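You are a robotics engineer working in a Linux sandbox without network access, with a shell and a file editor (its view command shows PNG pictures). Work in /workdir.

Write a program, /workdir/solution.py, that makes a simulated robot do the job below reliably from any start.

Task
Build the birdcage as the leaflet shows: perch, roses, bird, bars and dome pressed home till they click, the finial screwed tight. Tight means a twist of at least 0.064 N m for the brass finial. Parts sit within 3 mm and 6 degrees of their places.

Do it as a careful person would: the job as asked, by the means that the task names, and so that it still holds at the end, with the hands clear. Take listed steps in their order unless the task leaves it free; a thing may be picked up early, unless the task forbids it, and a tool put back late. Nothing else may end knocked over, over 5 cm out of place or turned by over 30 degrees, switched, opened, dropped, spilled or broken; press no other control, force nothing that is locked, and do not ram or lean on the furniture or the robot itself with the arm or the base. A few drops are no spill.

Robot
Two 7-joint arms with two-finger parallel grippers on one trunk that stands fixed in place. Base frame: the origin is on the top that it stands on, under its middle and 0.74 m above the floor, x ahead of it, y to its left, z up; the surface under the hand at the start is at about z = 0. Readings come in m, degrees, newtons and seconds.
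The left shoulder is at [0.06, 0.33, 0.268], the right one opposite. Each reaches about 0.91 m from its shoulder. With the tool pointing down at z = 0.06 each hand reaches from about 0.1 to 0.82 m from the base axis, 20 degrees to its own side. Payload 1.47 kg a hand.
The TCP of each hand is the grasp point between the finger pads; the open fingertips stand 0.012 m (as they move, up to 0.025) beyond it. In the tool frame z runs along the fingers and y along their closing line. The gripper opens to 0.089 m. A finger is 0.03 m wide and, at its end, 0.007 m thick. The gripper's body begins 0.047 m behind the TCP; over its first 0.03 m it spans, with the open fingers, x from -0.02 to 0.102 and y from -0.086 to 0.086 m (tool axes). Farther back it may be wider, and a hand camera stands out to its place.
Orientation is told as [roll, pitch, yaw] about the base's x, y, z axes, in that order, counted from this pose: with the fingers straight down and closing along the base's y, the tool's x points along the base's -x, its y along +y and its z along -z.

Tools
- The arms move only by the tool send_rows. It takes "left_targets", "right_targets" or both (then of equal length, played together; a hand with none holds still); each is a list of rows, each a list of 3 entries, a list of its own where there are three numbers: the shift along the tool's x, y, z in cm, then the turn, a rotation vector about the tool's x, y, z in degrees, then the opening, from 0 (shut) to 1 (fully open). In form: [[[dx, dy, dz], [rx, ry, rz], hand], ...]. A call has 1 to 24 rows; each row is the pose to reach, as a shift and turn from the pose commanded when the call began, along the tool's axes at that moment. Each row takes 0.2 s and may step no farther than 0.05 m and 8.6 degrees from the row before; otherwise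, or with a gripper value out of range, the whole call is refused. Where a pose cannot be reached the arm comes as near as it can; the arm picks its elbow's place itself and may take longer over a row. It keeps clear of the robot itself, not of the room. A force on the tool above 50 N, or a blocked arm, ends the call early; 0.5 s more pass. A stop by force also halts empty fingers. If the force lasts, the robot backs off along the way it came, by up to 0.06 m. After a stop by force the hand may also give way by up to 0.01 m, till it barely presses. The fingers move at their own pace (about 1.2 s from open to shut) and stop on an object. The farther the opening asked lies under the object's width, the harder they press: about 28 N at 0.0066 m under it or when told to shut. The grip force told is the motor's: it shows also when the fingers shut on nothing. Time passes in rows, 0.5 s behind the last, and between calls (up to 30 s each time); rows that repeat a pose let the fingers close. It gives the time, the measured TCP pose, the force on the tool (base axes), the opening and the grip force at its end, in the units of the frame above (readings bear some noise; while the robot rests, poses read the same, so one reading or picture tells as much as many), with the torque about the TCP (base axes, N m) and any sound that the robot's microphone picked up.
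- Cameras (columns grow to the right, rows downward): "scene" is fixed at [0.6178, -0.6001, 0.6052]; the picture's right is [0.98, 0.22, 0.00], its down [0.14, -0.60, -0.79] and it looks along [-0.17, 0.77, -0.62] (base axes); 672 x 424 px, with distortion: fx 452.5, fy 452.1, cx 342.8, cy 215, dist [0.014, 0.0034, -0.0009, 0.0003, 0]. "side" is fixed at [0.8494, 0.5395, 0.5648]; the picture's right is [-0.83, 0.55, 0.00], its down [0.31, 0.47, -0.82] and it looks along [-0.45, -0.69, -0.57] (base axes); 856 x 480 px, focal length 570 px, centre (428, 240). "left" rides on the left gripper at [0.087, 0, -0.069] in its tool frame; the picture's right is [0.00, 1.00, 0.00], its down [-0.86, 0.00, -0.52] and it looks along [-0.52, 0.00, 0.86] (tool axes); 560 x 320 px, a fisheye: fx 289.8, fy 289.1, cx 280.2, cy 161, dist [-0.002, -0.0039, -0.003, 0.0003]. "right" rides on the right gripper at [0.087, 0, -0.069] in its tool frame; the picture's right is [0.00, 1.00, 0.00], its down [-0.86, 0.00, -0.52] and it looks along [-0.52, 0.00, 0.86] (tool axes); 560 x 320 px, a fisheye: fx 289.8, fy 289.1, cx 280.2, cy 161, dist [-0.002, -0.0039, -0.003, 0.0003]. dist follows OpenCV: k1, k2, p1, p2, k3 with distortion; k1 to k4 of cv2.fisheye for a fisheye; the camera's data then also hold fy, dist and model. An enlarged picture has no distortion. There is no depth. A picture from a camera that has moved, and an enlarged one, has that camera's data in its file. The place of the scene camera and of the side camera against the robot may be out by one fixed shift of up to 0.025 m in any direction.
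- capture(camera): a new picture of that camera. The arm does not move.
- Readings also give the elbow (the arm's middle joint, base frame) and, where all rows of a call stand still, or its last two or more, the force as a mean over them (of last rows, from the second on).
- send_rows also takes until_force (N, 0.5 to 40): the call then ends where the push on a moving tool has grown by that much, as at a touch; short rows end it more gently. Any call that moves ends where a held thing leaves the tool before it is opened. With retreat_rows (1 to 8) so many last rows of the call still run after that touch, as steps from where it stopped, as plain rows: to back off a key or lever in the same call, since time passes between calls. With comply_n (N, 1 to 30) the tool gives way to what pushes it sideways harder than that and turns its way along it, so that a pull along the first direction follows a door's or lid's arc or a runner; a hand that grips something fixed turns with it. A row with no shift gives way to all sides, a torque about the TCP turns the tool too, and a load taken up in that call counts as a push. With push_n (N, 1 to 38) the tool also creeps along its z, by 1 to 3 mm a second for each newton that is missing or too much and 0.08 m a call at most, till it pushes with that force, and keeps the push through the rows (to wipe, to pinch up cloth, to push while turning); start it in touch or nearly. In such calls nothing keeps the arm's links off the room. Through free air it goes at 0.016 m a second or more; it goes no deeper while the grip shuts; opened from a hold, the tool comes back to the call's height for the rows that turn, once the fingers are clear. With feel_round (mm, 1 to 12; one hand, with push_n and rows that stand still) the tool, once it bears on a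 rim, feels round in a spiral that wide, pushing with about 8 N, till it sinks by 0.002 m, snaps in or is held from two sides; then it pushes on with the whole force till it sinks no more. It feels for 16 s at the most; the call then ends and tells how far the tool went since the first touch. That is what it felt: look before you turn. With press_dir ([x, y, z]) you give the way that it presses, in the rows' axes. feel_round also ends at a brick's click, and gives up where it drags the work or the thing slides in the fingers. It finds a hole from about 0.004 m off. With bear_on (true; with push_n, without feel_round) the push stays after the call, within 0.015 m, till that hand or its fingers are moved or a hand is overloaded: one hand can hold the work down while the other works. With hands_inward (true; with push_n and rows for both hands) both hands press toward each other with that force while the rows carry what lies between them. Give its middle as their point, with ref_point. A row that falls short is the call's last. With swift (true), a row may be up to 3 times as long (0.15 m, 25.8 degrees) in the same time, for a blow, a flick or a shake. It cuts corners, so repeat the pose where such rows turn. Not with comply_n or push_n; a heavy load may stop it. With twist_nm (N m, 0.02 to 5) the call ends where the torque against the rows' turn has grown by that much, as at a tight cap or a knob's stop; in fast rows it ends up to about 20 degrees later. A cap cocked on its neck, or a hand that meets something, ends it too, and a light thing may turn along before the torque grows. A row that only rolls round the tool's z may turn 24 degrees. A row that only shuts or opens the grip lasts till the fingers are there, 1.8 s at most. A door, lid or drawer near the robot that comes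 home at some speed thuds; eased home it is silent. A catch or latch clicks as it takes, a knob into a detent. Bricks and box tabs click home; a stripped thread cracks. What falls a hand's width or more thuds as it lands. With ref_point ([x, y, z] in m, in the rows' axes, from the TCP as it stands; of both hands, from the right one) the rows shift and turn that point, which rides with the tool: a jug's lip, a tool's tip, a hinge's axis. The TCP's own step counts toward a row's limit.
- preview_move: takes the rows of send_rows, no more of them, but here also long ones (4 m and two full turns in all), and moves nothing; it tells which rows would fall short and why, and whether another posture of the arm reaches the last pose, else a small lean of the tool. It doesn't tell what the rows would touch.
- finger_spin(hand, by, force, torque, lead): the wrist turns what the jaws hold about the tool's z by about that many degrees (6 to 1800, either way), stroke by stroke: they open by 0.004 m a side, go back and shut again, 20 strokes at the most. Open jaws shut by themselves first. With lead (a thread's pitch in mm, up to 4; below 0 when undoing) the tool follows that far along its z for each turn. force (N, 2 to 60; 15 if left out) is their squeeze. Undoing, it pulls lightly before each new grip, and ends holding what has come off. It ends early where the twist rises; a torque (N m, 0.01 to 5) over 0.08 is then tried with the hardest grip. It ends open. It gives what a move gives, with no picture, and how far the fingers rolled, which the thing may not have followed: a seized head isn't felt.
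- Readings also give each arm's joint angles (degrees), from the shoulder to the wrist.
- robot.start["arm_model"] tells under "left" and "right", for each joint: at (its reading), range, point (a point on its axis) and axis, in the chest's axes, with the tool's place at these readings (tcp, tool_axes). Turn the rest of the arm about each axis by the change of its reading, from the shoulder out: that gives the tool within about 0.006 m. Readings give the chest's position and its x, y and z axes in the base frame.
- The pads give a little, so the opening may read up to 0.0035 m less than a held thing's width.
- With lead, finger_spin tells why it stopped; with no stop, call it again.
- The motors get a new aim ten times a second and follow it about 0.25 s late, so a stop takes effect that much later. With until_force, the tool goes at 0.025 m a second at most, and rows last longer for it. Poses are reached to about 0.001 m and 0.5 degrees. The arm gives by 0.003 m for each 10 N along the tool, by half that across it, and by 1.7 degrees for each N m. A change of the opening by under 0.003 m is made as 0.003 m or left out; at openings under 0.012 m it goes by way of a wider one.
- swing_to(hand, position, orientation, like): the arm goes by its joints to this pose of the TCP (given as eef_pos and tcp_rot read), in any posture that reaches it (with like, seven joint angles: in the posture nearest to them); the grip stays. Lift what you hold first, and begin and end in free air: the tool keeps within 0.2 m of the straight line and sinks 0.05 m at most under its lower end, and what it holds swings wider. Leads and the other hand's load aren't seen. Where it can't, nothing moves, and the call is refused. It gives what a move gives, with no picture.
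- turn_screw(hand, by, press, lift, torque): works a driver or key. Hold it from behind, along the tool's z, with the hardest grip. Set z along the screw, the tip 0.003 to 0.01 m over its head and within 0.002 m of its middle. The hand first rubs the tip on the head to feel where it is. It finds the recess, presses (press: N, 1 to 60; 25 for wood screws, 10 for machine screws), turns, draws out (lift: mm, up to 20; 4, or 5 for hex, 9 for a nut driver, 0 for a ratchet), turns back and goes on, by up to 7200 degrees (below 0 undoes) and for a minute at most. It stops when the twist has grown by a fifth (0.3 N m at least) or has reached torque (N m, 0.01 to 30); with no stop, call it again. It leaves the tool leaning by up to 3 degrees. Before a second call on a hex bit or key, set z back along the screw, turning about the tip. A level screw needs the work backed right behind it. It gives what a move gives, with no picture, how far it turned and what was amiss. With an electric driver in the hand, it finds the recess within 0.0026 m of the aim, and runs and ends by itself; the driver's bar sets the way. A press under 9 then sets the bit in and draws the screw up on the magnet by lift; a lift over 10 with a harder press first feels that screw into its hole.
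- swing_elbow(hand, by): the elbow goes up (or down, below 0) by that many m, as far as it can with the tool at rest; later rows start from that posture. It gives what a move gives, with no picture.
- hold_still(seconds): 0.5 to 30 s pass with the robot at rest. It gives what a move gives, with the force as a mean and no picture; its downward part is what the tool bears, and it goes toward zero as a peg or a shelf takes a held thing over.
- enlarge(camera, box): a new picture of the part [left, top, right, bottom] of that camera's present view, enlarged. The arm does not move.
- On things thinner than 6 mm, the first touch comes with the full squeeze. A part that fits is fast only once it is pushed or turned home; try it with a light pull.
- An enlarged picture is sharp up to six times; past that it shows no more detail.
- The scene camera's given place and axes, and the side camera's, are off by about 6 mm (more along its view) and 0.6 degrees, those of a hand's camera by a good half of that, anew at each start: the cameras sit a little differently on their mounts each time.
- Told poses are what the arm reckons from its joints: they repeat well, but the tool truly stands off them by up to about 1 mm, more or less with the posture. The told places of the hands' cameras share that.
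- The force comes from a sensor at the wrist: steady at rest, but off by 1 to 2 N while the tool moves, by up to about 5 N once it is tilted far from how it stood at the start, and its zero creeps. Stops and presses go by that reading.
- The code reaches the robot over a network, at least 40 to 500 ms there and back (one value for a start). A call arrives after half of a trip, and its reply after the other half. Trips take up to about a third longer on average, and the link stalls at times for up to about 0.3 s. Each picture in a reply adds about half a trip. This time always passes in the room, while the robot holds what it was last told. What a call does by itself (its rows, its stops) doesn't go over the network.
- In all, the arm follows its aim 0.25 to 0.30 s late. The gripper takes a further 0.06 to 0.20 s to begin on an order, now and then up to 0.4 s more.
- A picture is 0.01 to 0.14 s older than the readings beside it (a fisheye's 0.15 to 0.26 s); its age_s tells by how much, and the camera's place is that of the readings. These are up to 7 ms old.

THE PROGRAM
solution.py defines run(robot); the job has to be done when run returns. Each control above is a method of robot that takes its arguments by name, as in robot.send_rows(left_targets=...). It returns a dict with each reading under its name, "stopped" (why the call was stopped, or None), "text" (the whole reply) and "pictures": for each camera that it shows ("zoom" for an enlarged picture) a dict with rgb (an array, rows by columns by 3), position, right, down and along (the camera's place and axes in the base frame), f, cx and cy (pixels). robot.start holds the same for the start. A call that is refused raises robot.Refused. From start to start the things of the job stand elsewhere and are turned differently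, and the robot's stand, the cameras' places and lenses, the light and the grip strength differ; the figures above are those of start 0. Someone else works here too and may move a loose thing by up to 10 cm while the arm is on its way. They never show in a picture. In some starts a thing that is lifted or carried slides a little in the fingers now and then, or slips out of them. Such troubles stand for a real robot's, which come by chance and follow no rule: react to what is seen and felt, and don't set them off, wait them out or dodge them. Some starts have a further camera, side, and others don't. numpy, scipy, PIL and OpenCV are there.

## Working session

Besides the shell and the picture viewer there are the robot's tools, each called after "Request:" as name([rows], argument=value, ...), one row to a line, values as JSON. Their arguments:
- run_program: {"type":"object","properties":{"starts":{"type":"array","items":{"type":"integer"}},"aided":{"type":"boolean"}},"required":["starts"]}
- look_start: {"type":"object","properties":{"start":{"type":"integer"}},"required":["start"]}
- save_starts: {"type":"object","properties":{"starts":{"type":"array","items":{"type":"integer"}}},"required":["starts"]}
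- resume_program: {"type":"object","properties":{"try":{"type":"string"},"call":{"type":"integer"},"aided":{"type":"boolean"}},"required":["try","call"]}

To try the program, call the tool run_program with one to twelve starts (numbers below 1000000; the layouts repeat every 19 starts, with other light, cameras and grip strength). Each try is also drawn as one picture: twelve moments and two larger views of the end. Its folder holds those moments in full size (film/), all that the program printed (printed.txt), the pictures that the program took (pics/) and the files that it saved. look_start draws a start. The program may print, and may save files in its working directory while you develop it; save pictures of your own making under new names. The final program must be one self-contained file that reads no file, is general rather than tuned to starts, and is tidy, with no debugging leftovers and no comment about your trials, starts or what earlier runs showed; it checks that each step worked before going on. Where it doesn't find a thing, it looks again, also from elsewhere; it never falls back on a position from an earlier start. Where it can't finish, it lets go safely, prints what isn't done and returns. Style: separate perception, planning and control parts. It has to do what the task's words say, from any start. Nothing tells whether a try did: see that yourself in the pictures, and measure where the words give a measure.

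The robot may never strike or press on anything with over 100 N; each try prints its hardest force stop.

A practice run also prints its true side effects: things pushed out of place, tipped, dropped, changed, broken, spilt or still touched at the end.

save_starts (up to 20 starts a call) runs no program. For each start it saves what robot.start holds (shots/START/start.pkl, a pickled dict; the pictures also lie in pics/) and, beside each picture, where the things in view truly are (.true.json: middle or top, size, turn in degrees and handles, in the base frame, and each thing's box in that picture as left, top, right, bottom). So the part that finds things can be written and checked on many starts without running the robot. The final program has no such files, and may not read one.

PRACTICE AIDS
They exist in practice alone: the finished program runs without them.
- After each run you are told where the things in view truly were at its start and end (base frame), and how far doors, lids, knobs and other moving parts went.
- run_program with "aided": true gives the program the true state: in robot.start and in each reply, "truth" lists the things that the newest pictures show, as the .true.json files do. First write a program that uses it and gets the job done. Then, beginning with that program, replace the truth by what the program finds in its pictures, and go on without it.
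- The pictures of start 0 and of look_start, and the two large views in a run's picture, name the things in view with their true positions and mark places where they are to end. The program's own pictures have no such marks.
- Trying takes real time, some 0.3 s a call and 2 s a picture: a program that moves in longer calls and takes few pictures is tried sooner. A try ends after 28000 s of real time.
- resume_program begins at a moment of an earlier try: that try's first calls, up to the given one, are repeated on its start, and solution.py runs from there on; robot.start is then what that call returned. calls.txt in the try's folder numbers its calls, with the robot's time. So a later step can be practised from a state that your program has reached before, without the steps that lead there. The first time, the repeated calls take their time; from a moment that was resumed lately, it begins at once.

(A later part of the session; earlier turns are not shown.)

```bash
cd /workdir; cat src/a_geometry.py src/b_shapes.py
```

```text
"""Builds the birdcage: perch, roses, bird, bars, ring, dome and finial, in the leaflet's order.

The file has six parts: geometry, the shapes of the parts, perception, planning, control and the job.
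Lengths are in metres and angles in degrees, except in the shapes, which are given in millimetres.
"""
import contextlib
import copy
import functools
import heapq
import itertools
from dataclasses import dataclass, replace

import cv2
import numpy as np
from scipy.spatial import cKDTree
from scipy.spatial.transform import Rotation
from scipy.stats import theilslopes

# ======================================================================================================
# Geometry: a pose is a 4 x 4 matrix
# ======================================================================================================

MM = 0.001
X, Y, Z = np.eye(3)
ORIGIN = np.zeros(3)
FINGERS_DOWN = np.diag([-1.0, 1.0, -1.0])


def unit(vector):
    vector = np.asarray(vector, float)
    return vector / np.linalg.norm(vector)


def turn(axis, angle):
    return cv2.Rodrigues(unit(axis) * np.radians(angle))[0]


def turn_vector(rotation):
    return Rotation.from_matrix(rotation).as_rotvec()


def heading(angle):
    return turn(Z, angle)[:, 0]


def bearing(vector):
    return np.degrees(np.arctan2(vector[1], vector[0]))


def angle_between(a, b):
    return np.degrees(np.arccos(np.clip(unit(a) @ unit(b), -1, 1)))


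def axes(z, x):
    """The rotation with this z axis whose x axis lies nearest to x."""
    z = unit(z)
    x = unit(x - z * (z @ x))
    return np.column_stack([x, np.cross(z, x), z])


def pose(rotation=np.eye(3), position=ORIGIN):
    result = np.eye(4)
    result[:3, :3], result[:3, 3] = rotation, position
    return result


def inverse(frame):
    return pose(frame[:3, :3].T, -frame[:3, :3].T @ frame[:3, 3])


def carry(frame, points):
    return np.asarray(points) @ frame[:3, :3].T + frame[:3, 3]


def shifted(frame, shift):
    return pose(frame[:3, :3], frame[:3, 3] + shift)


def twisted(frame, twist, pivot):
    """The frame shifted by twist[:3] and turned about the pivot by the rotation vector twist[3:]."""
    rotation = cv2.Rodrigues(np.asarray(twist[3:], float))[0]
    return pose(rotation, pivot - rotation @ pivot + twist[:3]) @ frame


def twist_to(start, end):
    """The shift and the rotation vector, about the start's origin, that lead from one pose to another."""
    return np.r_[end[:3, 3] - start[:3, 3], turn_vector(end[:3, :3] @ start[:3, :3].T)]


def turned_from(start, end):
    """How far one pose is turned against another, clockwise as seen from above: from -45 to 315 degrees."""
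    return (bearing(start[:3, 0]) - bearing(end[:3, 0]) + 45) % 360 - 45


def between(start, end, share):
    return twisted(start, twist_to(start, end) * share, start[:3, 3])


def fingers_down(position, yaw):
    return pose(turn(Z, yaw) @ FINGERS_DOWN, position)


def backed(tool, distance):
    return shifted(tool, -distance * tool[:3, 2])


# ======================================================================================================
# Shapes: unions of convex solids, each given by points on its surface. A part's origin is the middle of
# the face with which it bears on its seat, and its z axis points up when it is fitted.
# ======================================================================================================

class Shape:
    """solids make the outline; each of the rings is a centre and the radii of level circles that show there."""

    def __init__(self, solids, rings=(), known_by_rings=False):
        self.solids = [np.asarray(solid) * MM for solid in solids]
        self.rings = [(np.array(centre) * MM, np.array(radii) * MM) for centre, *radii in rings]
        self.known_by_rings = known_by_rings
        points = np.vstack(self.solids)
        self.middle = (points.min(0) + points.max(0)) / 2
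        self.radius = np.linalg.norm(points - self.middle, axis=1).max()
        self.cloud = thinned(points, 2 * MM)
        self.outlined = lambda points: True

    def partly(self, outlined):
        """This shape, outlined only at the points that pass a test."""
        part = copy.copy(self)
        part.outlined = outlined
        return part


def thinned(points, spacing):
    return points[np.unique(np.round(points / spacing), axis=0, return_index=True)[1]]


def circle(radius, height, count=48):
    angles = np.linspace(0, 2 * np.pi, count, endpoint=False)
    return np.column_stack([radius * np.cos(angles), radius * np.sin(angles), np.full(count, height)])


def lathe(*profile, count=48):
    """A convex solid of revolution through these (height, radius) pairs."""
    heights, radii = np.array(profile, float).T
    levels = np.union1d(heights, np.arange(heights[0], heights[-1], 4))
    return np.vstack([circle(np.interp(z, heights, radii), z, count) for z in levels])


def ellipsoid(centre, radii, pitch=0, count=500):
    heights = np.linspace(-1, 1, count)
    angles = np.arange(count) * np.pi * (3 - np.sqrt(5))
    widths = np.sqrt(1 - heights ** 2)
    ball = np.column_stack([widths * np.cos(angles), widths * np.sin(angles), heights])
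    return (ball * radii) @ turn(Y, pitch).T + centre


def rod(start, end, radius, end_radius=None):
    along = np.subtract(end, start)
    profile = (0, radius), (np.linalg.norm(along), radius if end_radius is None else end_radius)
    return carry(pose(axes(along, Y), start), lathe(*profile, count=16))


def block(low, high, spacing):
    """Points on the faces of a box."""
    ticks = [np.linspace(a, b, int(abs(b - a) / spacing) + 2) for a, b in zip(low, high)]
    points = np.stack(np.meshgrid(*ticks), axis=-1).reshape(-1, 3)
    return points[np.any((points == low) | (points == high), axis=1)]


def annulus(inner, outer, bottom, top, pieces=24):
    edges = [circle(radius, z, 4 * pieces) for radius in (inner, outer) for z in (bottom, top)]
    return [np.vstack([np.roll(edge, -4 * piece, 0)[:5] for edge in edges]) for piece in range(pieces)]


def spun(points, angles):
    return [np.asarray(points) @ turn(Z, angle).T for angle in angles]


# The plinth's x axis points to the side on which the roses stand.
BAR_ANGLES = 22.5 + 45 * np.arange(8)
BAR_HOLES = spun([52, 0, 0], BAR_ANGLES)
ROSE_HOLES = [np.array([19.9, side * 21, 0]) for side in (-1, 1)]

PLINTH_BODY = [np.vstack([lathe((-17, 63), (-4, 63), (0, 60.5), count=96)] + [circle(r, 0) for r in range(5, 60, 5)])]
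PLINTH_HOLES = ([(ORIGIN, 4.15, 5.55)] + [(hole, 2.2, 3.65) for hole in ROSE_HOLES]
                + [(hole, 3.1, 4.55) for hole in BAR_HOLES])
PLINTH = Shape(PLINTH_BODY)
PERCH = Shape([lathe((-10, 2.9), (-8.9, 3.95), (0, 3.95)), lathe((0, 9), (2.8, 9), (6.5, 5)),
               lathe((6.5, 5), (16.4, 6.75), (29.5, 5)), lathe((29.5, 5), (33.5, 7), (40, 7), (41, 6.1))])
ROSE = Shape([lathe((-9, 1.1), (-7.9, 1.9), (0, 1.9)), lathe((0, 4.8), (1, 5)),
              lathe((1.5, 14), (3, 15.3), (8, 13), (13, 5))])
BIRD = Shape([lathe((-9, 1.1), (-7.9, 1.9), (0, 1.9)), lathe((0, 5), (3, 5)),
              ellipsoid((0, 0, 12.2), (17.4, 10.8, 11)), ellipsoid((-12.3, 0, 24.2), (7.45, 7.45, 7.45)),
              rod((-18, 0, 24.2), (-24.7, 0, 24.2), 2, 0.2), ellipsoid((20, 0, 20), (11.9, 5.9, 2.2), -32)]
             + [ellipsoid((3.4, side * 8.3, 14.5), (11.5, 3, 5.2), -14) for side in (-1, 1)])
BAR = Shape([lathe((-10, 2), (-9, 2.95), (0, 2.95)), lathe((0, 5), (3.7, 5), (6.5, 3.2)), lathe((6.5, 3), (88, 3)),
             lathe((88, 3), (93, 6), (99.3, 6), (100, 5.3)), lathe((100, 2.95), (107, 2.95), (110, 1.5))])
RING = Shape(annulus(43, 61, 0, 9), [((0, 0, 9), 43.3), ((0, 0, 9), 60.5)]
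             + [(hole + (0, 0, 9), 3.4) for hole in BAR_HOLES], True)
RIB = [(45 * np.cos(angle), 0, 3.3 + 45 * np.sin(angle)) for angle in np.radians(np.linspace(0, 78, 7))]
DOME = Shape(annulus(40, 42.8, -7, 0) + annulus(40, 48, 0, 3.2)
             + [piece for ends in zip(RIB, RIB[1:]) for piece in spun(rod(*ends, 1.6), BAR_ANGLES)]
             + [lathe((45, 11), (61, 11), (62, 10)), lathe((62, 3), (70, 3), (71, 2.2))],
             [((0, 0, 3.2), 40), ((0, 0, 62), 10), ((0, 0, 71), 2.2)])
FINIAL = Shape([lathe((0, 9.3), (3, 12), (12, 12), (22, 3)), lathe((22, 3), (27, 1))])
STAND = Shape([lathe((-14, 9), (0, 6.5))], [(ORIGIN, 6.5)])


@dataclass(frozen=True, eq=False)
class Kind:
    name: str
    shape: Shape
    colour: str
    count: int
    period: int          # the turn about its z axis after which it looks the same; 0 for a round thing
    rests: tuple         # the ways it may rest: (what is up in its own frame, mm above the surface)
    peg: float = 0.0     # how far it reaches into its seat
    entry: float = 4.5 * MM      # the depth from which on it is surely in the seat and not on its rim
    force: float = 30.0          # the most newtons with which it is pressed home

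    def alike(self, place, step=15):
        """All the poses that can't be told from this one."""
        if not self.period:
            place = pose(axes(place[:3, 2], Z + X / 20), place[:3, 3])
        return [place @ pose(turn(Z, angle)) for angle in range(0, 360, self.period or step)]


plinth = Kind('plinth', PLINTH, 'mint', 1, 0, ((Z, 0),))
ring = Kind('ring', RING, 'mint', 1, 45, ((Z, 8), (Z, 0)), 10 * MM, force=8)
dome = Kind('dome', DOME, 'white', 1, 45, ((Z, 0), ((0.78, 0, -0.63), 0)), 7 * MM, 3.2 * MM)
bird = Kind('bird', BIRD, 'blue', 1, 360,
            ((Z, 5), *(((-0.07, side * 0.94, tilt), 0) for side in (-1, 1) for tilt in (-0.35, 0.35))), 9 * MM)
rose = Kind('rose', ROSE, 'mauve green', 2, 0, ((Z, 0), (Z, 5), ((0.65, 0, 0.76), 0), (-Z, 0)), 9 * MM, 3.5 * MM, 14)
finial = Kind('finial', FINIAL, 'brass', 1, 0, ((Z, 0), (X, 0), ((0.79, 0, -0.61), 0)), 9 * MM, 2 * MM)
perch = Kind('perch', PERCH, 'wood', 1, 0, (((1, 0, -0.055), 0),), 10 * MM)
bar = Kind('bar', BAR, 'white', 8, 0, ((X, 0),), 10 * MM)
stand = Kind('stand', STAND, 'wood', 24, 0, ((Z, 0),))

# What each part is fitted to, in the plinth's frame.
HOLES = Shape(PLINTH_BODY, PLINTH_HOLES, True)
HOSTS = {perch: HOLES, rose: HOLES, bird: HOLES, bar: HOLES,
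         ring: Shape([solid / MM + hole for hole in BAR_HOLES for solid in BAR.solids[2:]]),
         dome: Shape(annulus(43, 61, 100, 109), [(hole + (0, 0, 109), 3.4) for hole in BAR_HOLES], True),
         finial: Shape([solid / MM + (0, 0, 109) for solid in DOME.solids], [((0, 0, 171), 10), ((0, 0, 180), 2.2)])}

BOARD_HEIGHT, PLINTH_TOP = 11 * MM, 28 * MM
LEAFLET_HEIGHT, LEAFLET_SLOPE = 0.27, 1.45
FULL_OPENING = 0.0888


@dataclass(eq=False)
class Thing:
    kind: Kind
    place: np.ndarray
    score: float = 0.0

    @property
    def middle(self):
        return carry(self.place, self.kind.shape.middle)

    @property
    def cloud(self):
        return carry(self.place, self.kind.shape.cloud)


def fingertips(opening):
    """How far the fingertips stand beyond the tool's centre point; the fingers swing on 55 mm links."""
    return np.sqrt(0.055 ** 2 - (opening / 2 - 0.0089) ** 2) - 0.03


@functools.lru_cache(maxsize=None)
def gripper_boxes(opening):
    """The lowest and highest corners of boxes, in the tool's frame, that together hold the gripper."""
    tip, pad = fingertips(opening) / MM, opening / 2 / MM
    knuckle, knuckle_height = (np.interp(opening, (0, 0.03, FULL_OPENING), at) for at in ((55, 69, 89), (-25, -34, -54)))
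    side = [((-16, pad, tip - 42), (16, pad + 6.5, tip)), ((-10, pad, tip - 50), (10, pad + 13.5, tip - 9)),
            ((-16, pad, -80), (16, pad + 30, tip - 42)), ((-17, pad, -95), (17, knuckle, knuckle_height))]
    other_side = [((low[0], -high[1], low[2]), (high[0], -low[1], high[2])) for low, high in side]
    body = [((-24, -54, -80), (32, 54, -45)), ((-41, -54, -190), (41, 54, -80)), ((-59, -19, -123), (-30, 19, -79)),
            ((30, -16, -130), (80, 16, -85)), ((74, -16, -105), (112, 16, -64))]
    return np.array(side + other_side + body) * MM


@functools.lru_cache(maxsize=None)
def gripper_solids(opening):
    return [block(low, high, 6 * MM) for low, high in gripper_boxes(opening)]
```

```bash
cd /workdir; cat src/c_vision.py
```

```text
# ======================================================================================================
# Perception, part 1: pictures, and fitting the outline of a shape to the edges in them
# ======================================================================================================

DIRECTIONS = 12       # edge directions told apart when searching
CLEAR_EDGE = 2.0      # change of colour per pixel from which on an edge counts in full
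COLOURS = (           # log(red / green) and log(blue / green), less those of the pink board
    ('pink', 0, 0), ('pink', 0.09, -0.01), ('mint', -0.35, -0.08), ('mint', -0.33, -0.03), ('white', -0.22, -0.05),
    ('white', -0.13, -0.09), ('white', -0.275, -0.02), ('blue', -0.44, 0.09), ('mauve', -0.07, 0.22), ('mauve', 0.1, 0.14),
    ('mauve', 0.1, 0.35), ('green', -0.33, -0.52), ('wood', -0.07, -0.28), ('wood', 0.04, -0.38), ('brass', 0, -0.8))
PALE = 'white', 'mint'     # what an overexposed pixel may be


def hues(rgb):
    logs = np.log(cv2.GaussianBlur(rgb.astype(np.float32), (0, 0), 0.8) + 4)
    return logs[..., ::2] - logs[..., 1:2]


def board_hue(rgb, expected=None):
    """The hue of the pink board in a picture, which stands for the cast of the camera and the light.

    With none expected, the board has to fill a good part of the picture.
    """
    seen = hues(rgb)[::3, ::3].reshape(-1, 2)
    if expected is None:
        expected = np.median(seen[seen.sum(1) > np.percentile(seen.sum(1), 70)], axis=0)
    pinkish = np.all(np.abs(seen - expected - (0.03, -0.02)) < (0.17, 0.14), axis=1)
    return np.median(seen[pinkish], axis=0) if pinkish.mean() > 0.08 else expected


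class Picture:
    """The colours and the edges of one picture, and the lens that took it."""

    def __init__(self, data, cast):
        lab = cv2.cvtColor(data['rgb'].astype(np.float32) / 255, cv2.COLOR_RGB2Lab)
        self.size = np.array(lab.shape[1::-1])
        self.focal = np.array([data['f'], data.get('fy', data['f'])])
        self.centre = np.array([data['cx'], data['cy']])
        self.fisheye = np.array(data['dist']) if data.get('model') == 'fisheye' else None
        self.smooth = cv2.GaussianBlur(lab * np.float32([1, 2, 2]), (0, 0), 0.9)
        red, blue = np.moveaxis(hues(data['rgb']) - np.float32(cast), 2, 0)
        self._colours = np.uint8(np.argmin([(red - colour[1]) ** 2 + (blue - colour[2]) ** 2 for colour in COLOURS], axis=0))
        self._overexposed = (data['rgb'][..., 1] > 248) & (self._colours != [colour[0] for colour in COLOURS].index('blue'))
        self._edges = {}

    def coloured(self, names):
        return np.array([colour[0] in names.split() for colour in COLOURS])[self._colours] | self._overexposed & (names in PALE)

    def bent(self, angle):
        return angle * np.polyval(np.r_[self.fisheye[::-1], 1], angle ** 2)

    def project(self, points):
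        if self.fisheye is None:
            flat = points[:, :2] / np.maximum(points[:, 2:], MM)
        else:
            across = np.maximum(np.hypot(points[:, 0], points[:, 1]), 1e-9)
            flat = points[:, :2] * (self.bent(np.minimum(np.arctan2(across, points[:, 2]), 1.4)) / across)[:, None]
        return flat * self.focal + self.centre

    def rays(self, pixels):
        flat = (pixels - self.centre) / self.focal
        if self.fisheye is not None:
            angle = seen = np.maximum(np.linalg.norm(flat, axis=1), 1e-9)
            for _ in range(4):
                angle = angle + seen - self.bent(angle)
            flat = flat * (np.tan(angle) / seen)[:, None]
        return np.column_stack([flat, np.ones(len(flat))])

    def contains(self, pixels, margin=2):
        return np.all((pixels >= margin) & (pixels < self.size - margin - 1), axis=-1)

    def edges(self, cell):
        """For each direction, how clear (0 to 255) an edge across it lies in each cell of so many pixels."""
        if cell not in self._edges:
            dx, dy = (cv2.Sobel(self.smooth, -1, *order, scale=1 / 8) for order in ((1, 0), (0, 1)))
            xx, xy, yy = (cv2.blur((a * b).sum(2), (3, 3)) for a, b in ((dx, dx), (dx, dy), (dy, dy)))
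            strength = np.sqrt(np.abs(xx + yy)) + 1e-6
            cosine, sine = (xx - yy) / strength ** 2, 2 * xy / strength ** 2
            maps = []
            for angle in np.arange(DIRECTIONS) * 2 * np.pi / DIRECTIONS:
                agrees = np.clip(3 * (cosine * np.float32(np.cos(angle)) + sine * np.float32(np.sin(angle))) - 1.6, 0, 1)
                clear = agrees * strength ** 2 / (strength ** 2 + CLEAR_EDGE ** 2)
                maps.append(np.uint8(255 * cv2.blur(clear, (cell | 1, cell | 1))[::cell, ::cell] + 0.5))
            self._edges[cell] = np.array(maps)
        return self._edges[cell]


@dataclass
class View:
    """A picture, the pose of its camera, and a mask of what stands in front of the things looked for."""
    picture: Picture
    camera: np.ndarray
    hidden: np.ndarray

    def project(self, points):
        return self.picture.project(carry(inverse(self.camera), np.atleast_2d(points)))

    def pixel_size(self, point):
        return np.linalg.norm(point - self.camera[:3, 3]) / self.picture.focal[0]

    def shows(self, pixels):
        return self.picture.contains(pixels) & (looked_up(self.hidden, pixels) == 0)

    def ray(self, pixel):
        return unit(self.camera[:3, :3] @ self.picture.rays(pixel[None])[0])

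    def relative_to(self, frame):
        return replace(self, camera=inverse(frame) @ self.camera)

    def silhouette(self, solids, place, depth=np.inf):
        mask = np.zeros(self.hidden.shape, np.uint8)
        for solid in solids:
            local = carry(inverse(self.camera) @ place, solid)
            local = local[(local[:, 2] > 5 * MM) & (np.linalg.norm(local, axis=1) < depth)]
            if len(local) > 2:
                hull = cv2.convexHull(np.clip(self.picture.project(local), -9000, 9000).astype(np.float32))
                cv2.fillConvexPoly(mask, np.round(hull * 16).astype(np.int32), 1, shift=4)
        return mask

    def behind(self, solids, place, margin=1.5 * MM, depth=np.inf):
        """This view, with these solids, as far as they are nearer than depth, added to what hides."""
        width = 2 * int(margin / self.pixel_size(place[:3, 3]) + 1.5) + 1
        return replace(self, hidden=self.hidden | cv2.dilate(self.silhouette(solids, place, depth), np.ones((width, width))))


def looked_up(image, pixels):
    columns, rows = np.moveaxis(np.clip(np.round(pixels).astype(int), 0, np.array(image.shape[1::-1]) - 1), -1, 0)
    return image[rows, columns]


def sampled(image, pixels):
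    return cv2.remap(image, pixels.astype(np.float32), None, cv2.INTER_LINEAR, borderMode=cv2.BORDER_REPLICATE)


def along_polygon(points, pixels, spacing):
    """Evenly spaced places on a closed polygon: their points in space, their pixels and their normals."""
    sides = np.roll(pixels, -1, 0) - pixels
    lengths = np.linalg.norm(sides, axis=1) + 1e-9
    ends = np.cumsum(lengths)
    places = np.arange(spacing / 2, ends[-1], spacing)
    side = np.searchsorted(ends, places)
    share = (1 - (ends[side] - places) / lengths[side])[:, None]
    return (points[side] + share * (np.roll(points, -1, 0) - points)[side], pixels[side] + share * sides[side],
            sides[side, ::-1] * (1, -1) / lengths[side, None])


def border(solids, local, view, spacing):
    """The curve round the silhouette of solids that have this pose in the camera's frame."""
    covered, borders = np.zeros(view.hidden.shape, np.uint8), []
    for solid in solids:
        pixels = np.clip(view.picture.project(carry(local, solid)), -2000, 2000)
        hull = cv2.convexHull(pixels.astype(np.float32), returnPoints=False)[:, 0]
        cv2.fillConvexPoly(covered, np.round(pixels[hull] * 16).astype(np.int32), 1, shift=4)
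        borders.append(along_polygon(solid[hull], pixels[hull], spacing))
    return chosen(joined(borders), lambda _, pixels, normals: looked_up(covered, pixels + 2 * normals) == 0)


def outline(shape, place, view):
    """The visible curves of a shape, each as points in its own frame, their pixels and their normals."""
    local = inverse(view.camera) @ place
    spacing = max(2.0, 0.5 * MM / view.pixel_size(carry(place, shape.middle)))
    curves = []
    for centre, radii in shape.rings:
        if inverse(local)[2, 3] > centre[2]:
            circles = [circle(radius, 0, 48 if radius < 20 * MM else 128) + centre for radius in radii]
            curves.append(joined([along_polygon(points, view.picture.project(carry(local, points)), spacing)
                                  for points in circles]))
    if not (curves and shape.known_by_rings):
        curves.append(border(shape.solids, local, view, spacing))
    return [chosen(curve, lambda points, pixels, _: view.shows(pixels) & shape.outlined(points)) for curve in curves]


def joined(curves):
    return tuple(map(np.vstack, zip(*curves)))


def chosen(curve, test):
    keep = test(*curve)
    return tuple(column[keep] for column in curve)


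def best_shift(view, pixels, normals, reach, pixel_size):
    """The shift in the picture, up to reach, that lays most of an outline on edges, and how much it lays."""
    cell = int(np.clip(0.6 * MM / pixel_size, 1, 4))
    maps = view.picture.edges(cell)
    every = max(1, len(pixels) // 200)
    steps = np.arange(-int(reach / pixel_size / cell + 1), int(reach / pixel_size / cell + 1) + 1)
    direction = np.round(np.arctan2(normals[::every, 1], normals[::every, 0]) / np.pi * DIRECTIONS).astype(int)
    cells = np.round(pixels[::every] / cell).astype(int)
    columns = np.clip(cells[:, 0, None, None] + steps[None, None, :], 0, maps.shape[2] - 1)
    rows = np.clip(cells[:, 1, None, None] + steps[None, :, None], 0, maps.shape[1] - 1)
    scores = maps[direction[:, None, None] % DIRECTIONS, rows, columns].mean(0) / 255
    row, column = np.unravel_index(np.argmax(scores), scores.shape)
    return steps[[column, row]] * cell, scores[row, column]


def nearest_edges(view, pixels, normals, reach):
    """How far along each normal the clearest near edge lies (pixels), and how clear it is (0 to 1)."""
    steps = np.arange(-int(2 * reach) - 3, int(2 * reach) + 4) / 2
    across = pixels[:, None] + steps[:, None] * normals[:, None]
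    sideways = (normals[:, ::-1] * (1, -1))[:, None]
    left, middle, right = (sampled(view.picture.smooth, across + side * sideways) for side in (-1.5, 0, 1.5))
    profile = (left + middle + right) / 3
    change = np.linalg.norm(profile[:, 2:] - profile[:, :-2], axis=2)
    askew = np.linalg.norm(left - right, axis=2)[:, 1:-1] / 3
    inner = change[:, 1:-1]
    peaks = (inner >= change[:, :-2]) & (inner > change[:, 2:])
    worth = np.maximum(inner - askew[:, 1:-1], 0) * peaks
    best = np.argmax(np.sqrt(worth) * np.exp(-0.5 * (steps[2:-2] / reach) ** 2), axis=1)
    index = np.arange(len(best))
    before, peak, after = (change[index, best + step] for step in range(3))
    offset = steps[2:-2][best] + np.clip(0.25 * (after - before) / np.maximum(2 * peak - before - after, 1e-6), -0.5, 0.5)
    worth = worth[index, best]
    return offset, worth ** 2 / (worth ** 2 + CLEAR_EDGE ** 2)


def spread(shift, tilt):
    """How far a pose may be off: shifts in mm and turns in degrees, each one number or one per axis."""
    return np.r_[np.broadcast_to(shift, 3) * MM, np.radians(np.broadcast_to(tilt, 3))]


FIXED = spread(1e-3, 1e-3)


@dataclass
class Fit:
    place: np.ndarray
    score: float                  # the share of the visible outline that lies on edges
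    camera_error: np.ndarray      # a correction that all the cameras share, in their own axes


def fit(shape, guess, views, leeway, reach=4 * MM, pivot=None, camera_leeway=FIXED):
    """The pose near the guess at which the shape's outline lies best on the edges of all the views."""
    pivot = carry(guess, shape.middle) if pivot is None else pivot
    scale = np.r_[leeway, camera_leeway]
    free = np.flatnonzero(scale > np.r_[FIXED, FIXED])
    state = np.zeros(12)

    def placed(state):
        values = state * scale
        return twisted(guess, values[:6], pivot), twisted(np.eye(4), values[6:], ORIGIN)

    def misses(state, matches):
        place, error = placed(state)
        return np.concatenate([
            ((view.picture.project(carry(inverse(view.camera @ error) @ place, points)) - pixels) * normals).sum(1) / noise
            for view, points, pixels, normals, _, noise in matches])

    def matched(stage):
        place, error = placed(state)
        for view in views:
            seen, size = replace(view, camera=view.camera @ error), view.pixel_size(pivot)
            curves = outline(shape, place, seen)
            for points, pixels, normals in curves if stage == 'by curve' else [joined(curves)]:
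                if len(points) < 10:
                    continue
                if stage in ('as a whole', 'by curve'):
                    shift, _ = best_shift(seen, pixels, normals, reach if stage == 'as a whole' else 2.5 * MM, size)
                    yield view, points, pixels + shift, normals, np.ones(len(points)), max(MM / size, 2)
                else:
                    width = max(stage / size, 1.5)
                    offsets, clear = nearest_edges(seen, pixels, normals, width)
                    yield view, points, pixels + offsets[:, None] * normals, normals, clear, width / 2

    for stage in ['as a whole', 'by curve' if shape.known_by_rings else 1.5 * MM, MM, 0.7 * MM, 0.5 * MM, 0.35 * MM]:
        matches = list(matched(stage))
        if not matches:
            return Fit(guess, 0.0, np.eye(4))
        clear = np.concatenate([match[4] for match in matches])
        for step in range(3):
            miss = misses(state, matches)
            if step == 0:
                slopes = np.column_stack([misses(state + 1e-3 * np.eye(12)[i], matches) - miss for i in free]) / 1e-3
            weights = 0.2 * clear / (1 if step == 0 and isinstance(stage, str) else 1 + miss ** 2) ** 2
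            state[free] -= np.linalg.solve(slopes.T @ (slopes * weights[:, None]) + np.eye(len(free)),
                                           slopes.T @ (weights * miss) + state[free])
    on_edges = clear * (np.abs(misses(state, matches)) < 2)
    place, error = placed(state)
    return Fit(place, on_edges.mean(), error)
```

```bash
cd /workdir; cat src/d_finding.py
```

```text
# ======================================================================================================
# Perception, part 2: finding the things on the table
# ======================================================================================================

CELL = 2 * MM
TABLE = np.array([[0.18, -0.62], [0.66, 0.62]])      # the corners of the area that is searched
BUD, PETALS, CALYX = np.outer((8.5, 3, -1), Z) * MM  # the middles of a rose's parts
SEEN, SURE = 0.17, 0.35                              # scores from which on a thing is taken to be there


def area_round(point, radius):
    return np.array([point[:2] - radius, point[:2] + radius])


def cells_of(area):
    return np.stack(np.meshgrid(*(np.arange(low, high, CELL) for low, high in area.T), indexing='ij'), axis=-1)


def ground_map(views, colour, cells, height):
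    """For each cell at this height, the share of the views that show this colour there; steep views count most."""
    points = np.insert(cells.reshape(-1, 2), 2, height, axis=1)
    coloured, seen = 0, 1e-9
    for view in views:
        pixels, rays = view.project(points), view.camera[:3, 3] - points
        weight = view.shows(pixels) * (rays[:, 2] ** 2 / (rays ** 2).sum(1)) ** 4
        coloured, seen = coloured + weight * looked_up(view.picture.coloured(colour), pixels), seen + weight
    return (coloured / seen).reshape(cells.shape[:2]).astype(np.float32)


def largest_patch(views, colour, area, height):
    """The places in the largest patch of this colour, with its gaps closed and its thin parts left out."""
    cells = cells_of(area)
    mask = (ground_map(views, colour, cells, height) > 0.5).astype(np.uint8)
    for operation in (cv2.MORPH_CLOSE, cv2.MORPH_OPEN):
        mask = cv2.morphologyEx(mask, operation, np.ones((7, 7)))
    count, labels, sizes, _ = cv2.connectedComponentsWithStats(mask)
    return cells[labels == (1 + np.argmax(sizes[1:, cv2.CC_STAT_AREA]) if count > 1 else -1)]


def resting(kind, up, lift):
    """A pose in which the kind rests on a surface at height 0, with its middle over the origin."""
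    rotation = axes(up, X + Z / 100).T
    middle, lowest = rotation @ kind.shape.middle, (kind.shape.cloud @ rotation[2]).min()
    return pose(rotation, (-middle[0], -middle[1], lift * MM - lowest))


@functools.lru_cache(maxsize=None)
def attitudes(kind):
    return [pose(turn(Z, angle)) @ resting(kind, up, lift) for up, lift in kind.rests
            for angle in np.arange(0, (kind.period or 1) if abs(up[2]) == 1 else 360, 7.5)]


def footprint(shape, place):
    """A filter for ground maps that gives 1 where the shape's plan is filled and all round it is empty."""
    half = int(shape.radius / CELL) + 5
    plan = np.zeros((2 * half + 1, 2 * half + 1), np.uint8)
    for solid in shape.solids:
        hull = cv2.convexHull((carry(place, solid)[:, 1::-1] / CELL + half).astype(np.float32))
        cv2.fillConvexPoly(plan, np.round(hull * 16).astype(np.int32), 1, shift=4)
    margin = cv2.dilate(plan, np.ones((7, 7))) - cv2.dilate(plan, np.ones((3, 3)))
    return (plan / plan.sum() - 0.6 * margin / margin.sum()).astype(np.float32)


def colour_share(kind, place, views):
    """How much of what the views show of the kind's silhouette has the kind's colour."""
    masks = [view.silhouette(kind.shape.solids, place) > view.hidden for view in views]
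    return (sum(view.picture.coloured(kind.colour)[mask].sum() for view, mask in zip(views, masks))
            / max(sum(mask.sum() for mask in masks), 1))


def edge_share(shape, place, view, reach):
    _, pixels, normals = joined(outline(shape, place, view))
    size = view.pixel_size(carry(place, shape.middle))
    return best_shift(view, pixels, normals, reach, size)[1] if len(pixels) >= 10 else 0.0


def telling(kind):
    """The shape by which a kind is known. A bar's shaft is like any stripe, so only an eighth of it counts."""
    return kind.shape if kind is not bar else BAR.partly(
        lambda points: (np.hypot(*points.T[:2]) > 3.15 * MM) | (np.abs(points[:, 2] - 49 * MM) > 58 * MM)
        | (np.arange(len(points)) % 8 == 0))


def slidings(place):
    """The poses of a bar on the same line as this one, either way round."""
    return [place @ pose(turn(X, flip), BAR.middle + shift * MM * Z) @ pose(position=-BAR.middle)
            for flip in (0, 180) for shift in range(-42, 43, 6)]


def tumbled(kind, point, floor, views):
    """Poses near a point, in any attitude, in which the kind best covers its colour; found by trial and selection."""
    cell, chance = kind.shape.radius / 14, np.random.default_rng(0)
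    cloud, grid = thinned(np.vstack(kind.shape.solids), cell) - kind.shape.middle, np.mgrid[-24:25, -24:25].reshape(2, -1).T
    planes = [axes(point - view.camera[:3, 3], X)[:, :2] for view in views]
    gains = [np.where(looked_up(view.picture.coloured(kind.colour), pixels), 1, -1.0 * view.shows(pixels))
             for view, plane in zip(views, planes) for pixels in [view.project(point + cell * grid @ plane.T)]]

    def gained(points, plane, gain):
        covered = np.zeros((len(points), len(grid)), bool)
        np.put_along_axis(covered, np.clip(points @ plane / cell + 24.5, 0, 48).astype(int) @ (49, 1), True, axis=1)
        return covered @ gain

    turns, shifts = Rotation.from_quat(chance.normal(size=(300, 4))), np.zeros((300, 3))
    for stray, kept in zip(np.geomspace(1, 0.15, 14), np.geomspace(150, 12, 14).astype(int)):
        strays = chance.normal(size=(len(turns), 12, 6)) * spread(5, 20) * stray * (np.arange(12) > 0)[:, None]
        turns = Rotation.from_rotvec(strays[..., 3:].reshape(-1, 3)) * turns[np.repeat(np.arange(len(turns)), 12)]
        shifts = (shifts[:, None] + strays[..., :3]).reshape(-1, 3)
        points = cloud @ turns.inv().as_matrix() + shifts[:, None]
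        sunk = np.maximum(floor - point[2] - points[..., 2].min(1), 0) / cell
        suits = (sum(gained(points, *pair) for pair in zip(planes, gains)) - 5 * sunk ** 2).reshape(-1, 12)
        best = (12 * np.arange(len(suits)) + suits.argmax(1))[np.argsort(-suits.max(1))[:kept]]
        turns, shifts = turns[best], shifts[best]
    return [pose(turned, point + shift) @ pose(position=-kind.shape.middle) for turned, shift in zip(turns.as_matrix(), shifts)]


def leeway_of(kind, place):
    """How far a resting thing may be off a guess; one that stands upright hardly leans."""
    height, tilt = (0.3, 0.2) if kind in (plinth, stand) else (1, 0.5 if place[2, 2] > 0.999 else 5)
    return spread((5, 5, height), (tilt, tilt, 6))


def sharpest(views, points):
    """For each place of a camera, the view that shows these points best."""
    best = {}
    for view in sorted(views, key=lambda view: -view.pixel_size(points[0])):
        share, place = view.picture.contains(view.project(points)).mean(), tuple(np.round(view.camera[:3, 3], 2))
        if share > (0.9 if place in best else 0.4):
            best[place] = view
    return list(best.values())


def distinct(things):
    """The things that fit well enough, best first, and without those that share their room with a better one."""
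    def same(thing, other):
        apart = np.linalg.norm(thing.middle - other.middle)
        return apart < 0.015 or (apart < 2 * thing.kind.shape.radius
                                 and np.mean(cKDTree(other.cloud).query(thing.cloud)[0] < 2 * MM) > 0.3)

    kept = []
    for thing in sorted(things, key=lambda thing: -thing.score):
        if thing.score > SEEN and not any(same(thing, other) for other in kept):
            kept.append(thing)
    return kept


def fit_held(load, views):
    """Fits a thing in the fingers to views from all round it: first as a whole, then by the peg that has to enter."""
    shape, peg = load.kind.shape, -load.kind.peg / 2 * Z
    foot = shape.partly(lambda points: points[:, 2] < 0.5 * MM)
    first = fit(foot if load.kind is rose else shape, load.place, views, spread(3, 5), 8 * MM, camera_leeway=spread(1, 0.1))
    if load.kind is finial:
        return first
    views = [replace(view, camera=view.camera @ first.camera_error) for view in views]
    return fit(foot, first.place, views, spread(1, 0.3), 1.5 * MM, carry(first.place, peg), spread(0.3, 0.01))


def rose_marks(view, point):
    """A rose near a point shows its bud or its calyx: which, at what pixel, and the hull round its petals; or None."""
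    size, (column, row) = view.pixel_size(point), view.project(point)[0]
    rows, columns = np.ogrid[:len(view.hidden), :len(view.hidden[0])]
    near = (view.hidden == 0) & (np.hypot(columns - column, rows - row) < 0.03 / size)
    mauve, green = (view.picture.coloured(colour) & near for colour in rose.colour.split())
    lightness, red, yellow = np.moveaxis(view.picture.smooth, 2, 0)

    def peak(image):
        return np.unravel_index(np.argmax(cv2.GaussianBlur(np.float32(image), (0, 0), 3 * MM / size)), image.shape)

    def patch(mask, pixel):
        labels = cv2.connectedComponents(np.uint8(cv2.GaussianBlur(np.float32(mask), (0, 0), 1.2 * MM / size) > 0.08))[1]
        return mask & (labels == labels[pixel]) & (np.hypot(columns - pixel[1], rows - pixel[0]) < 0.022 / size)

    def hull(mask):
        return np.float32(cv2.convexHull(cv2.findNonZero(np.uint8(mask))))

    mark, pixel = BUD, peak((red - yellow) / (lightness + 10) * mauve)
    petals = patch(mauve, pixel)
    flower = patch(mauve | green, peak(green))
    if min((flower & mauve).sum(), (flower & green).sum() / 2) * size ** 2 > 60 * MM ** 2:
        within = cv2.fillConvexPoly(np.zeros_like(view.hidden), np.int32(hull(flower & mauve)), 1) > 0
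        if (green & within).sum() > 0.25 * (mauve & within).sum():
            mark, pixel, petals = CALYX, peak(green & within), flower
    in_sight = view.shows(np.vstack([(column, row), pixel[::-1] + circle(6 * MM / size, 0, 12)[:, :2]])).all()
    if petals.sum() * size ** 2 < 60 * MM ** 2 or not in_sight:
        return None
    return mark, np.array(pixel[::-1]), hull(petals)


def centre_of(hull):
    moments = cv2.moments(hull)
    return np.array([moments['m10'], moments['m01']]) / max(moments['m00'], 1)


def overlap(hull, other):
    """The area that two hulls share, over that which they cover together."""
    shared = cv2.intersectConvexConvex(hull, other)[0]
    return shared / (cv2.contourArea(hull) + cv2.contourArea(other) - shared)


def fit_rose(guesses, views):
    """A rose's ragged edge tells little; it is placed, from the best of these guesses, by its marks and its hull."""
    middle = carry(guesses[0], ROSE.middle)
    sightings = [(view, *marks) for view in views for marks in [rose_marks(view, middle)] if marks]
    sightings = [sighting for sighting in sightings if sighting[0].pixel_size(middle) < MM] or sightings

    def fitted(guess):
        slopes, misses, overlaps = [np.diag([0.02, 0.02, 0.5])], [ORIGIN], []
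        for view, mark, marked, hull in sightings:
            facing = (view.camera[:3, 3] - middle) @ guess[:3, :3] @ (mark - PETALS) > 0
            petals = cv2.convexHull(np.float32(view.project(carry(guess, ROSE.solids[-1]))))
            overlaps.append(facing * overlap(hull, np.float32(petals + centre_of(hull) - centre_of(petals))))
            whole = min(1.1 * cv2.contourArea(hull) / cv2.contourArea(petals), 1) ** 6
            for point, pixel, weight in zip(carry(guess, (mark, PETALS)), (marked, centre_of(hull)), (1, whole)):
                slopes.append(weight * axes(view.ray(pixel), X + Y)[:, :2].T)
                misses.append(slopes[-1] @ (view.camera[:3, 3] - point))
        shift, (squares,) = np.linalg.lstsq(np.vstack(slopes), np.concatenate(misses))[:2]
        likeness = np.exp(-squares / len(sightings) / (3 * MM) ** 2) * np.mean(overlaps) ** 2
        return Thing(rose, shifted(guess, shift), likeness)

    return max(map(fitted, guesses), key=lambda thing: thing.score) if sightings else Thing(rose, guesses[0])


class Scene:
    """What is known of the table: the board, the leaflet, the loose things and what is built so far."""

    def __init__(self):
        self.table = TABLE                    # the corners of the part of that area that is table
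        self.board = pose(), np.zeros(2)      # its pose, and half its size
        self.leaflet = (0, 0), 0, 0           # the line of its foot (x by y), and its least and greatest y
        self.known = False                    # whether the things are still thought to be where they were seen
        self.loose = []
        self.plinth = None
        self.built = []                       # the fitted things, with their places told in the plinth's frame

    def cage(self):
        if self.plinth is None:
            return []
        return [self.plinth] + [Thing(thing.kind, self.plinth.place @ thing.place) for thing in self.built]

    def things(self, *besides):
        """All the things but these things and those of these kinds."""
        return [thing for thing in self.cage() + self.loose if thing not in besides and thing.kind not in besides]

    def of_kind(self, kind):
        return [thing for thing in self.loose if thing.kind is kind]

    def beyond_board(self, spots):
        """How far outside the board's edge these places (x, y) lie."""
        place, half = self.board
        return (np.abs((spots - place[:2, 3]) @ place[:2, :2]) - half).max(-1)

    def surface(self, spots):
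        return BOARD_HEIGHT * (self.beyond_board(spots) < 0)

    def on_plinth(self, spots):
        return np.linalg.norm(spots - self.plinth.place[:2, 3], axis=-1) < 0.06

    def support(self, spots):
        """The height of what things rest on at these places (x, y)."""
        return np.maximum(self.surface(spots), PLINTH_TOP * self.on_plinth(spots) if self.plinth else 0)

    def rests_at(self, kind, spot):
        return [shifted(place, (*spot, self.support(spot))) for place in attitudes(kind)]

    def unsunk(self, kind, place):
        """This pose, raised if the kind would reach below the surface there."""
        cloud = carry(place, kind.shape.cloud)
        return shifted(place, max(np.max(BOARD_HEIGHT * (self.beyond_board(cloud[:, :2]) < -6 * MM) - cloud[:, 2]), 0) * Z)

    def settled(self, place):
        """The pose in which a bar that lies about so comes to rest, across an edge if there is one."""
        middle, level = carry(place, BAR.middle), unit(place[:3, 2] * (1, 1, 0))
        tilted = [pose(axes(level + slope * Z, Z), middle) @ pose(position=-BAR.middle) for slope in np.linspace(-0.4, 0.4, 41)]
        rises = [np.max(self.support(cloud[:, :2]) - cloud[:, 2]) for cloud in (carry(place, BAR.cloud) for place in tilted)]
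        return shifted(tilted[np.argmin(rises)], min(rises) * Z)

    def behind_leaflet(self, spots, margin=0.0):
        """How far behind the leaflet's foot these places (x, y) lie; 0 before it and beside it."""
        foot, low, high = self.leaflet
        x, y = np.moveaxis(spots, -1, 0)
        return np.maximum(np.polyval(foot, y) - x, 0) * (y > low - margin) * (y < high + margin)

    def screened(self, view, kind, point, others):
        """The view, with what stands between the camera and a thing at this point hidden; round a rose, all other roses."""
        towards = point - view.camera[:3, 3]
        for thing in others:
            if np.linalg.norm(np.cross(thing.middle - point, unit(towards))) < thing.kind.shape.radius + 0.07:
                depth = np.inf if thing.kind is kind is rose else np.linalg.norm(towards) - 6 * MM
                view = view.behind(thing.kind.shape.solids, thing.place, 0.5 * MM, depth)
        return view

    def read_fixtures(self, views):
        mint, pink = largest_patch(views, 'mint', TABLE, 0), largest_patch(views, 'pink', TABLE, BOARD_HEIGHT)
        if len(mint):
            self.table = np.percentile(mint, (0.3, 99.7), axis=0)
        if len(pink):
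            centre, size, angle = cv2.minAreaRect(pink.astype(np.float32))
            self.board = pose(turn(Z, angle), (*centre, 0)), np.array(size) / 2 + 7 * MM
        white = largest_patch(views, 'white', np.array([[TABLE[0, 0], -0.45], [0.32, 0.45]]), 0)
        if len(white):
            x, y = np.array([(white[white[:, 1] == y, 0].max() + CELL / 2, y) for y in np.unique(white[:, 1])]).T
            foot = theilslopes(x, y, method='joint')[:2]
            self.leaflet = foot, *np.percentile(y[np.abs(np.polyval(foot, y) - x) < 0.01], (0, 100))

    def misleading(self, colour, cells):
        """Where the floor, the leaflet or the board's rim may have this colour."""
        wrong = self.behind_leaflet(cells, 0.05) > 0.012
        if colour in ('wood', 'brass', 'white'):
            wrong |= np.any((cells < self.table[0] + 0.01) | (cells > self.table[1] - 0.01), axis=-1)
        if colour == 'white':
            wrong |= (self.behind_leaflet(cells - (0.005, 0)) > 0) | (np.abs(self.beyond_board(cells) + 0.005) < 0.0055)
        return wrong

    def candidates(self, kind, views, area, most):
        """Groups of poses: one group for each of the spots where the colours best suit the kind."""
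        places, cells = attitudes(kind), cells_of(area)
        height = self.surface(cells).ravel() + 6 * MM if kind is bar else PLINTH_TOP if kind.colour == 'mint' else 20 * MM
        share = ground_map(views, kind.colour, cells, height) * ~self.misleading(kind.colour, cells)
        suits = np.zeros((len(places), *share.shape), np.float16)
        for suit, place in zip(suits, places):
            suit[:] = cv2.filter2D(share, -1, footprint(kind.shape, place), borderType=cv2.BORDER_CONSTANT)
        best, apart = suits.max(0), int(0.9 * kind.shape.radius / CELL) + 2
        for _ in range(most):
            peak = np.array(np.unravel_index(np.argmax(best), best.shape))
            if best[tuple(peak)] < 0.25:
                return
            low, high = np.maximum(peak - 4, 0), peak + 5
            near = suits[:, low[0]:high[0], low[1]:high[1]]
            group = []
            for index in np.argsort(-near.max((1, 2)))[:48]:
                spot = area[0] + CELL * (low + np.unravel_index(np.argmax(near[index]), near.shape[1:]))
                group.append(shifted(places[index], (*spot, self.surface(spot) if kind is plinth else self.support(spot))))
            yield group
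            low = np.maximum(peak - apart, 0)
            best[low[0]:peak[0] + apart, low[1]:peak[1] + apart] = 0

    def best_fit(self, kind, places, views, others):
        """The thing of this kind, fitted from the likeliest of these poses, that the views bear out best."""
        middle, shape = carry(places[0], kind.shape.middle), telling(kind)
        views = [self.screened(view, kind, middle, others) for view in sharpest(views, carry(places[0], kind.shape.cloud))]
        views.sort(key=lambda view: view.pixel_size(middle) * (1 if view.shows(view.project(middle))[0] else 3))
        views = views[:1 if kind is plinth else 3]
        if not views:
            return Thing(kind, places[0])
        if kind is rose:
            return fit_rose(self.rests_at(rose, middle[:2]), views)

        def likeliest(places, reach):
            return sorted(places, key=lambda place: -sum(edge_share(shape, place, view, reach) for view in views[:2]))

        def fitted(places, reach, leeway=None):
            result = max((fit(shape, place, views, leeway_of(kind, place) if leeway is None else leeway, reach) for place in places),
                         key=lambda fit: fit.score)
            return Thing(kind, result.place, result.score)

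        places = likeliest(places, 8 * MM) if len(places) > 3 else places
        best = fitted(places[:3] + [place for place in places[3:] if place[2, 2] > 0.99][:1], 8 * MM)
        if kind is bar and abs(best.place[2, 2]) < 0.9:
            slid = likeliest(slidings(best.place), 3 * MM)[:2]
            best = fitted([best.place, *slid, self.settled(slid[0])], 8 * MM)
        if kind in (bird, finial, perch) and best.score < 0.6 and len(views) > 1 and colour_share(kind, best.place, views) > 0.3:
            leaning = fitted(tumbled(kind, middle, self.support(middle[:2]), views), 3 * MM, spread(3, 10))
            best = leaning if leaning.score > best.score + 0.1 else best
        best = max(best, fitted([best.place], 2 * MM), key=lambda thing: thing.score)
        coloured = colour_share(kind, best.place, views) * (1 - self.misleading(kind.colour, best.cloud[:, :2]).mean())
        return Thing(kind, self.unsunk(kind, best.place), best.score * coloured)

    def find(self, kind, views, area, wanted, others, guesses=(), enough=SURE):
        """Up to so many things of this kind that the views show in the area, besides the other things."""
        found = distinct([self.best_fit(kind, [guess], views, others) for guess in guesses])
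        sure = [thing for thing in found if thing.score > enough]
        if len(sure) < wanted:
            free = views
            for thing in others + sure:
                if thing.kind.colour == kind.colour:
                    free = [view.behind(thing.kind.shape.solids, thing.place) for view in free]
            groups = self.candidates(kind, free, area, wanted - len(sure) + 2)
            found = distinct(found + [self.best_fit(kind, group, views, others + sure) for group in groups])
        return found[:wanted]

    def read_things(self, views, missing, due):
        """Finds the stands and so many loose parts of each kind anew; the part that is due may have fallen into its seat."""
        stands = self.find(stand, views, TABLE, stand.count, self.cage()) + [
            thing for thing in self.of_kind(stand) if thing.score > SURE]
        stands = [thing for thing in distinct(stands) if not self.on_plinth(thing.middle[:2])]
        seats = [pose(position=thing.place[:3, 3]) for thing in stands]
        earlier, self.loose = self.loose + [Thing(due.kind, shifted(self.plinth.place @ due.place, 2 * MM * Z))], []
        for kind in (ring, dome, bird, rose, finial, perch, bar):
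            guesses = [thing.place for thing in earlier if thing.kind is kind] + (seats if kind in (perch, bar) else [])
            if missing[kind]:
                self.loose += self.find(kind, views, TABLE, missing[kind], self.things(), guesses)
        lying = [thing.cloud for thing in self.of_kind(perch) + self.of_kind(finial) if abs(thing.place[2, 2]) < 0.9]
        self.loose += [thing for thing in stands
                       if all(np.linalg.norm((cloud - thing.middle)[:, :2], axis=1).min() > 4 * MM for cloud in lying)]

    def cage_turned(self, place, views, step):
        """The plinth's pose, turned about its axis to where the free holes and the coloured parts show best."""
        seats = [thing.place[:3, 3] / MM for thing in self.built]
        free = [hole for hole in PLINTH_HOLES if not any(np.allclose(hole[0], seat) for seat in seats)]
        holes = [Shape(PLINTH_BODY, [hole], True) for hole in free]

        def likeness(turned):
            return (sum(edge_share(hole, turned, view, 1.5 * MM) for hole in holes for view in views) / len(views)
                    + sum(3 * colour_share(thing.kind, turned @ thing.place, views)
                          for thing in self.built if thing.kind in (rose, bird)))

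        return max((place @ pose(turn(Z, angle)) for angle in range(0, 360, step)), key=likeness)

    def read_plinth(self, views):
        """Finds the plinth by its rim and its turn by what is on it, and tells whether it is there."""
        found = self.best_fit(plinth, [self.plinth.place], views, self.cage()[1:]) if self.plinth else None
        if found is None or found.score < SURE:
            found = next(iter(self.find(plinth, views, TABLE, 1, [])), None)
        if found is None or found.score < 0.25:
            return False
        view = min(sharpest(views, found.cloud), key=lambda view: view.pixel_size(found.middle))
        start = pose(axes(Z, (self.plinth or found).place[:3, 0]), (*found.place[:2, 3], PLINTH_TOP))
        place = fit(PLINTH, start, [view], spread((5, 5, 0.01), 0.01), 8 * MM).place
        self.plinth = Thing(plinth, self.cage_turned(place, [view], 3), found.score)
        return True

    def find_again(self, thing, view):
        """Looks for a loose thing round its place in a close view, and tells whether it is there."""
        found = self.find(thing.kind, [view], area_round(thing.middle, 0.03), 1, self.things(thing), [thing.place], 0.6)
        if found:
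            thing.place, thing.score = found[0].place, found[0].score
        return bool(found)

    def refit(self, thing, views):
        """Sets a loose thing's place by close views, and tells whether the last of them bears that out."""
        views = [self.screened(view, thing.kind, thing.middle, self.things(thing)) for view in views]
        if thing.kind is rose:
            found = fit_rose(self.rests_at(rose, thing.middle[:2]), views[-3:])
            there = found.score > SURE and rose_marks(views[-1], thing.middle) is not None
            thing.place = self.unsunk(rose, found.place) if there else thing.place
            return there
        shape = thing.kind.shape
        place = fit(telling(thing.kind), thing.place, views[-3:], leeway_of(thing.kind, thing.place), 5 * MM).place
        result = fit(shape, place, views[-1:], spread((1, 1, 0.1), 0.1), 2 * MM)
        if result.score > 0.3:
            thing.place = self.unsunk(thing.kind, result.place)
        return result.score > 0.3

    def refit_cage(self, views, host):
        """Sets the plinth's place by close views of a host, and tells whether they bear that out."""
        place = self.plinth.place
        top = carry(place, host.cloud)[:, 2].max()
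        for thing in self.things():
            if np.linalg.norm(thing.middle - self.plinth.middle) < 0.2 and thing.cloud[:, 2].max() > top + 3 * MM:
                views = [view.behind(thing.kind.shape.solids, thing.place) for view in views]
        result = fit(host, place, views, spread((4, 4, 1), (0.2, 0.2, 4)), 8 * MM)
        note('sight', result.score, twist_to(place, result.place) / spread(1, 1), views=views, shape=host, place=result.place)
        if result.score > 0.5:
            self.plinth.place = result.place
        return result.score > 0.5
```

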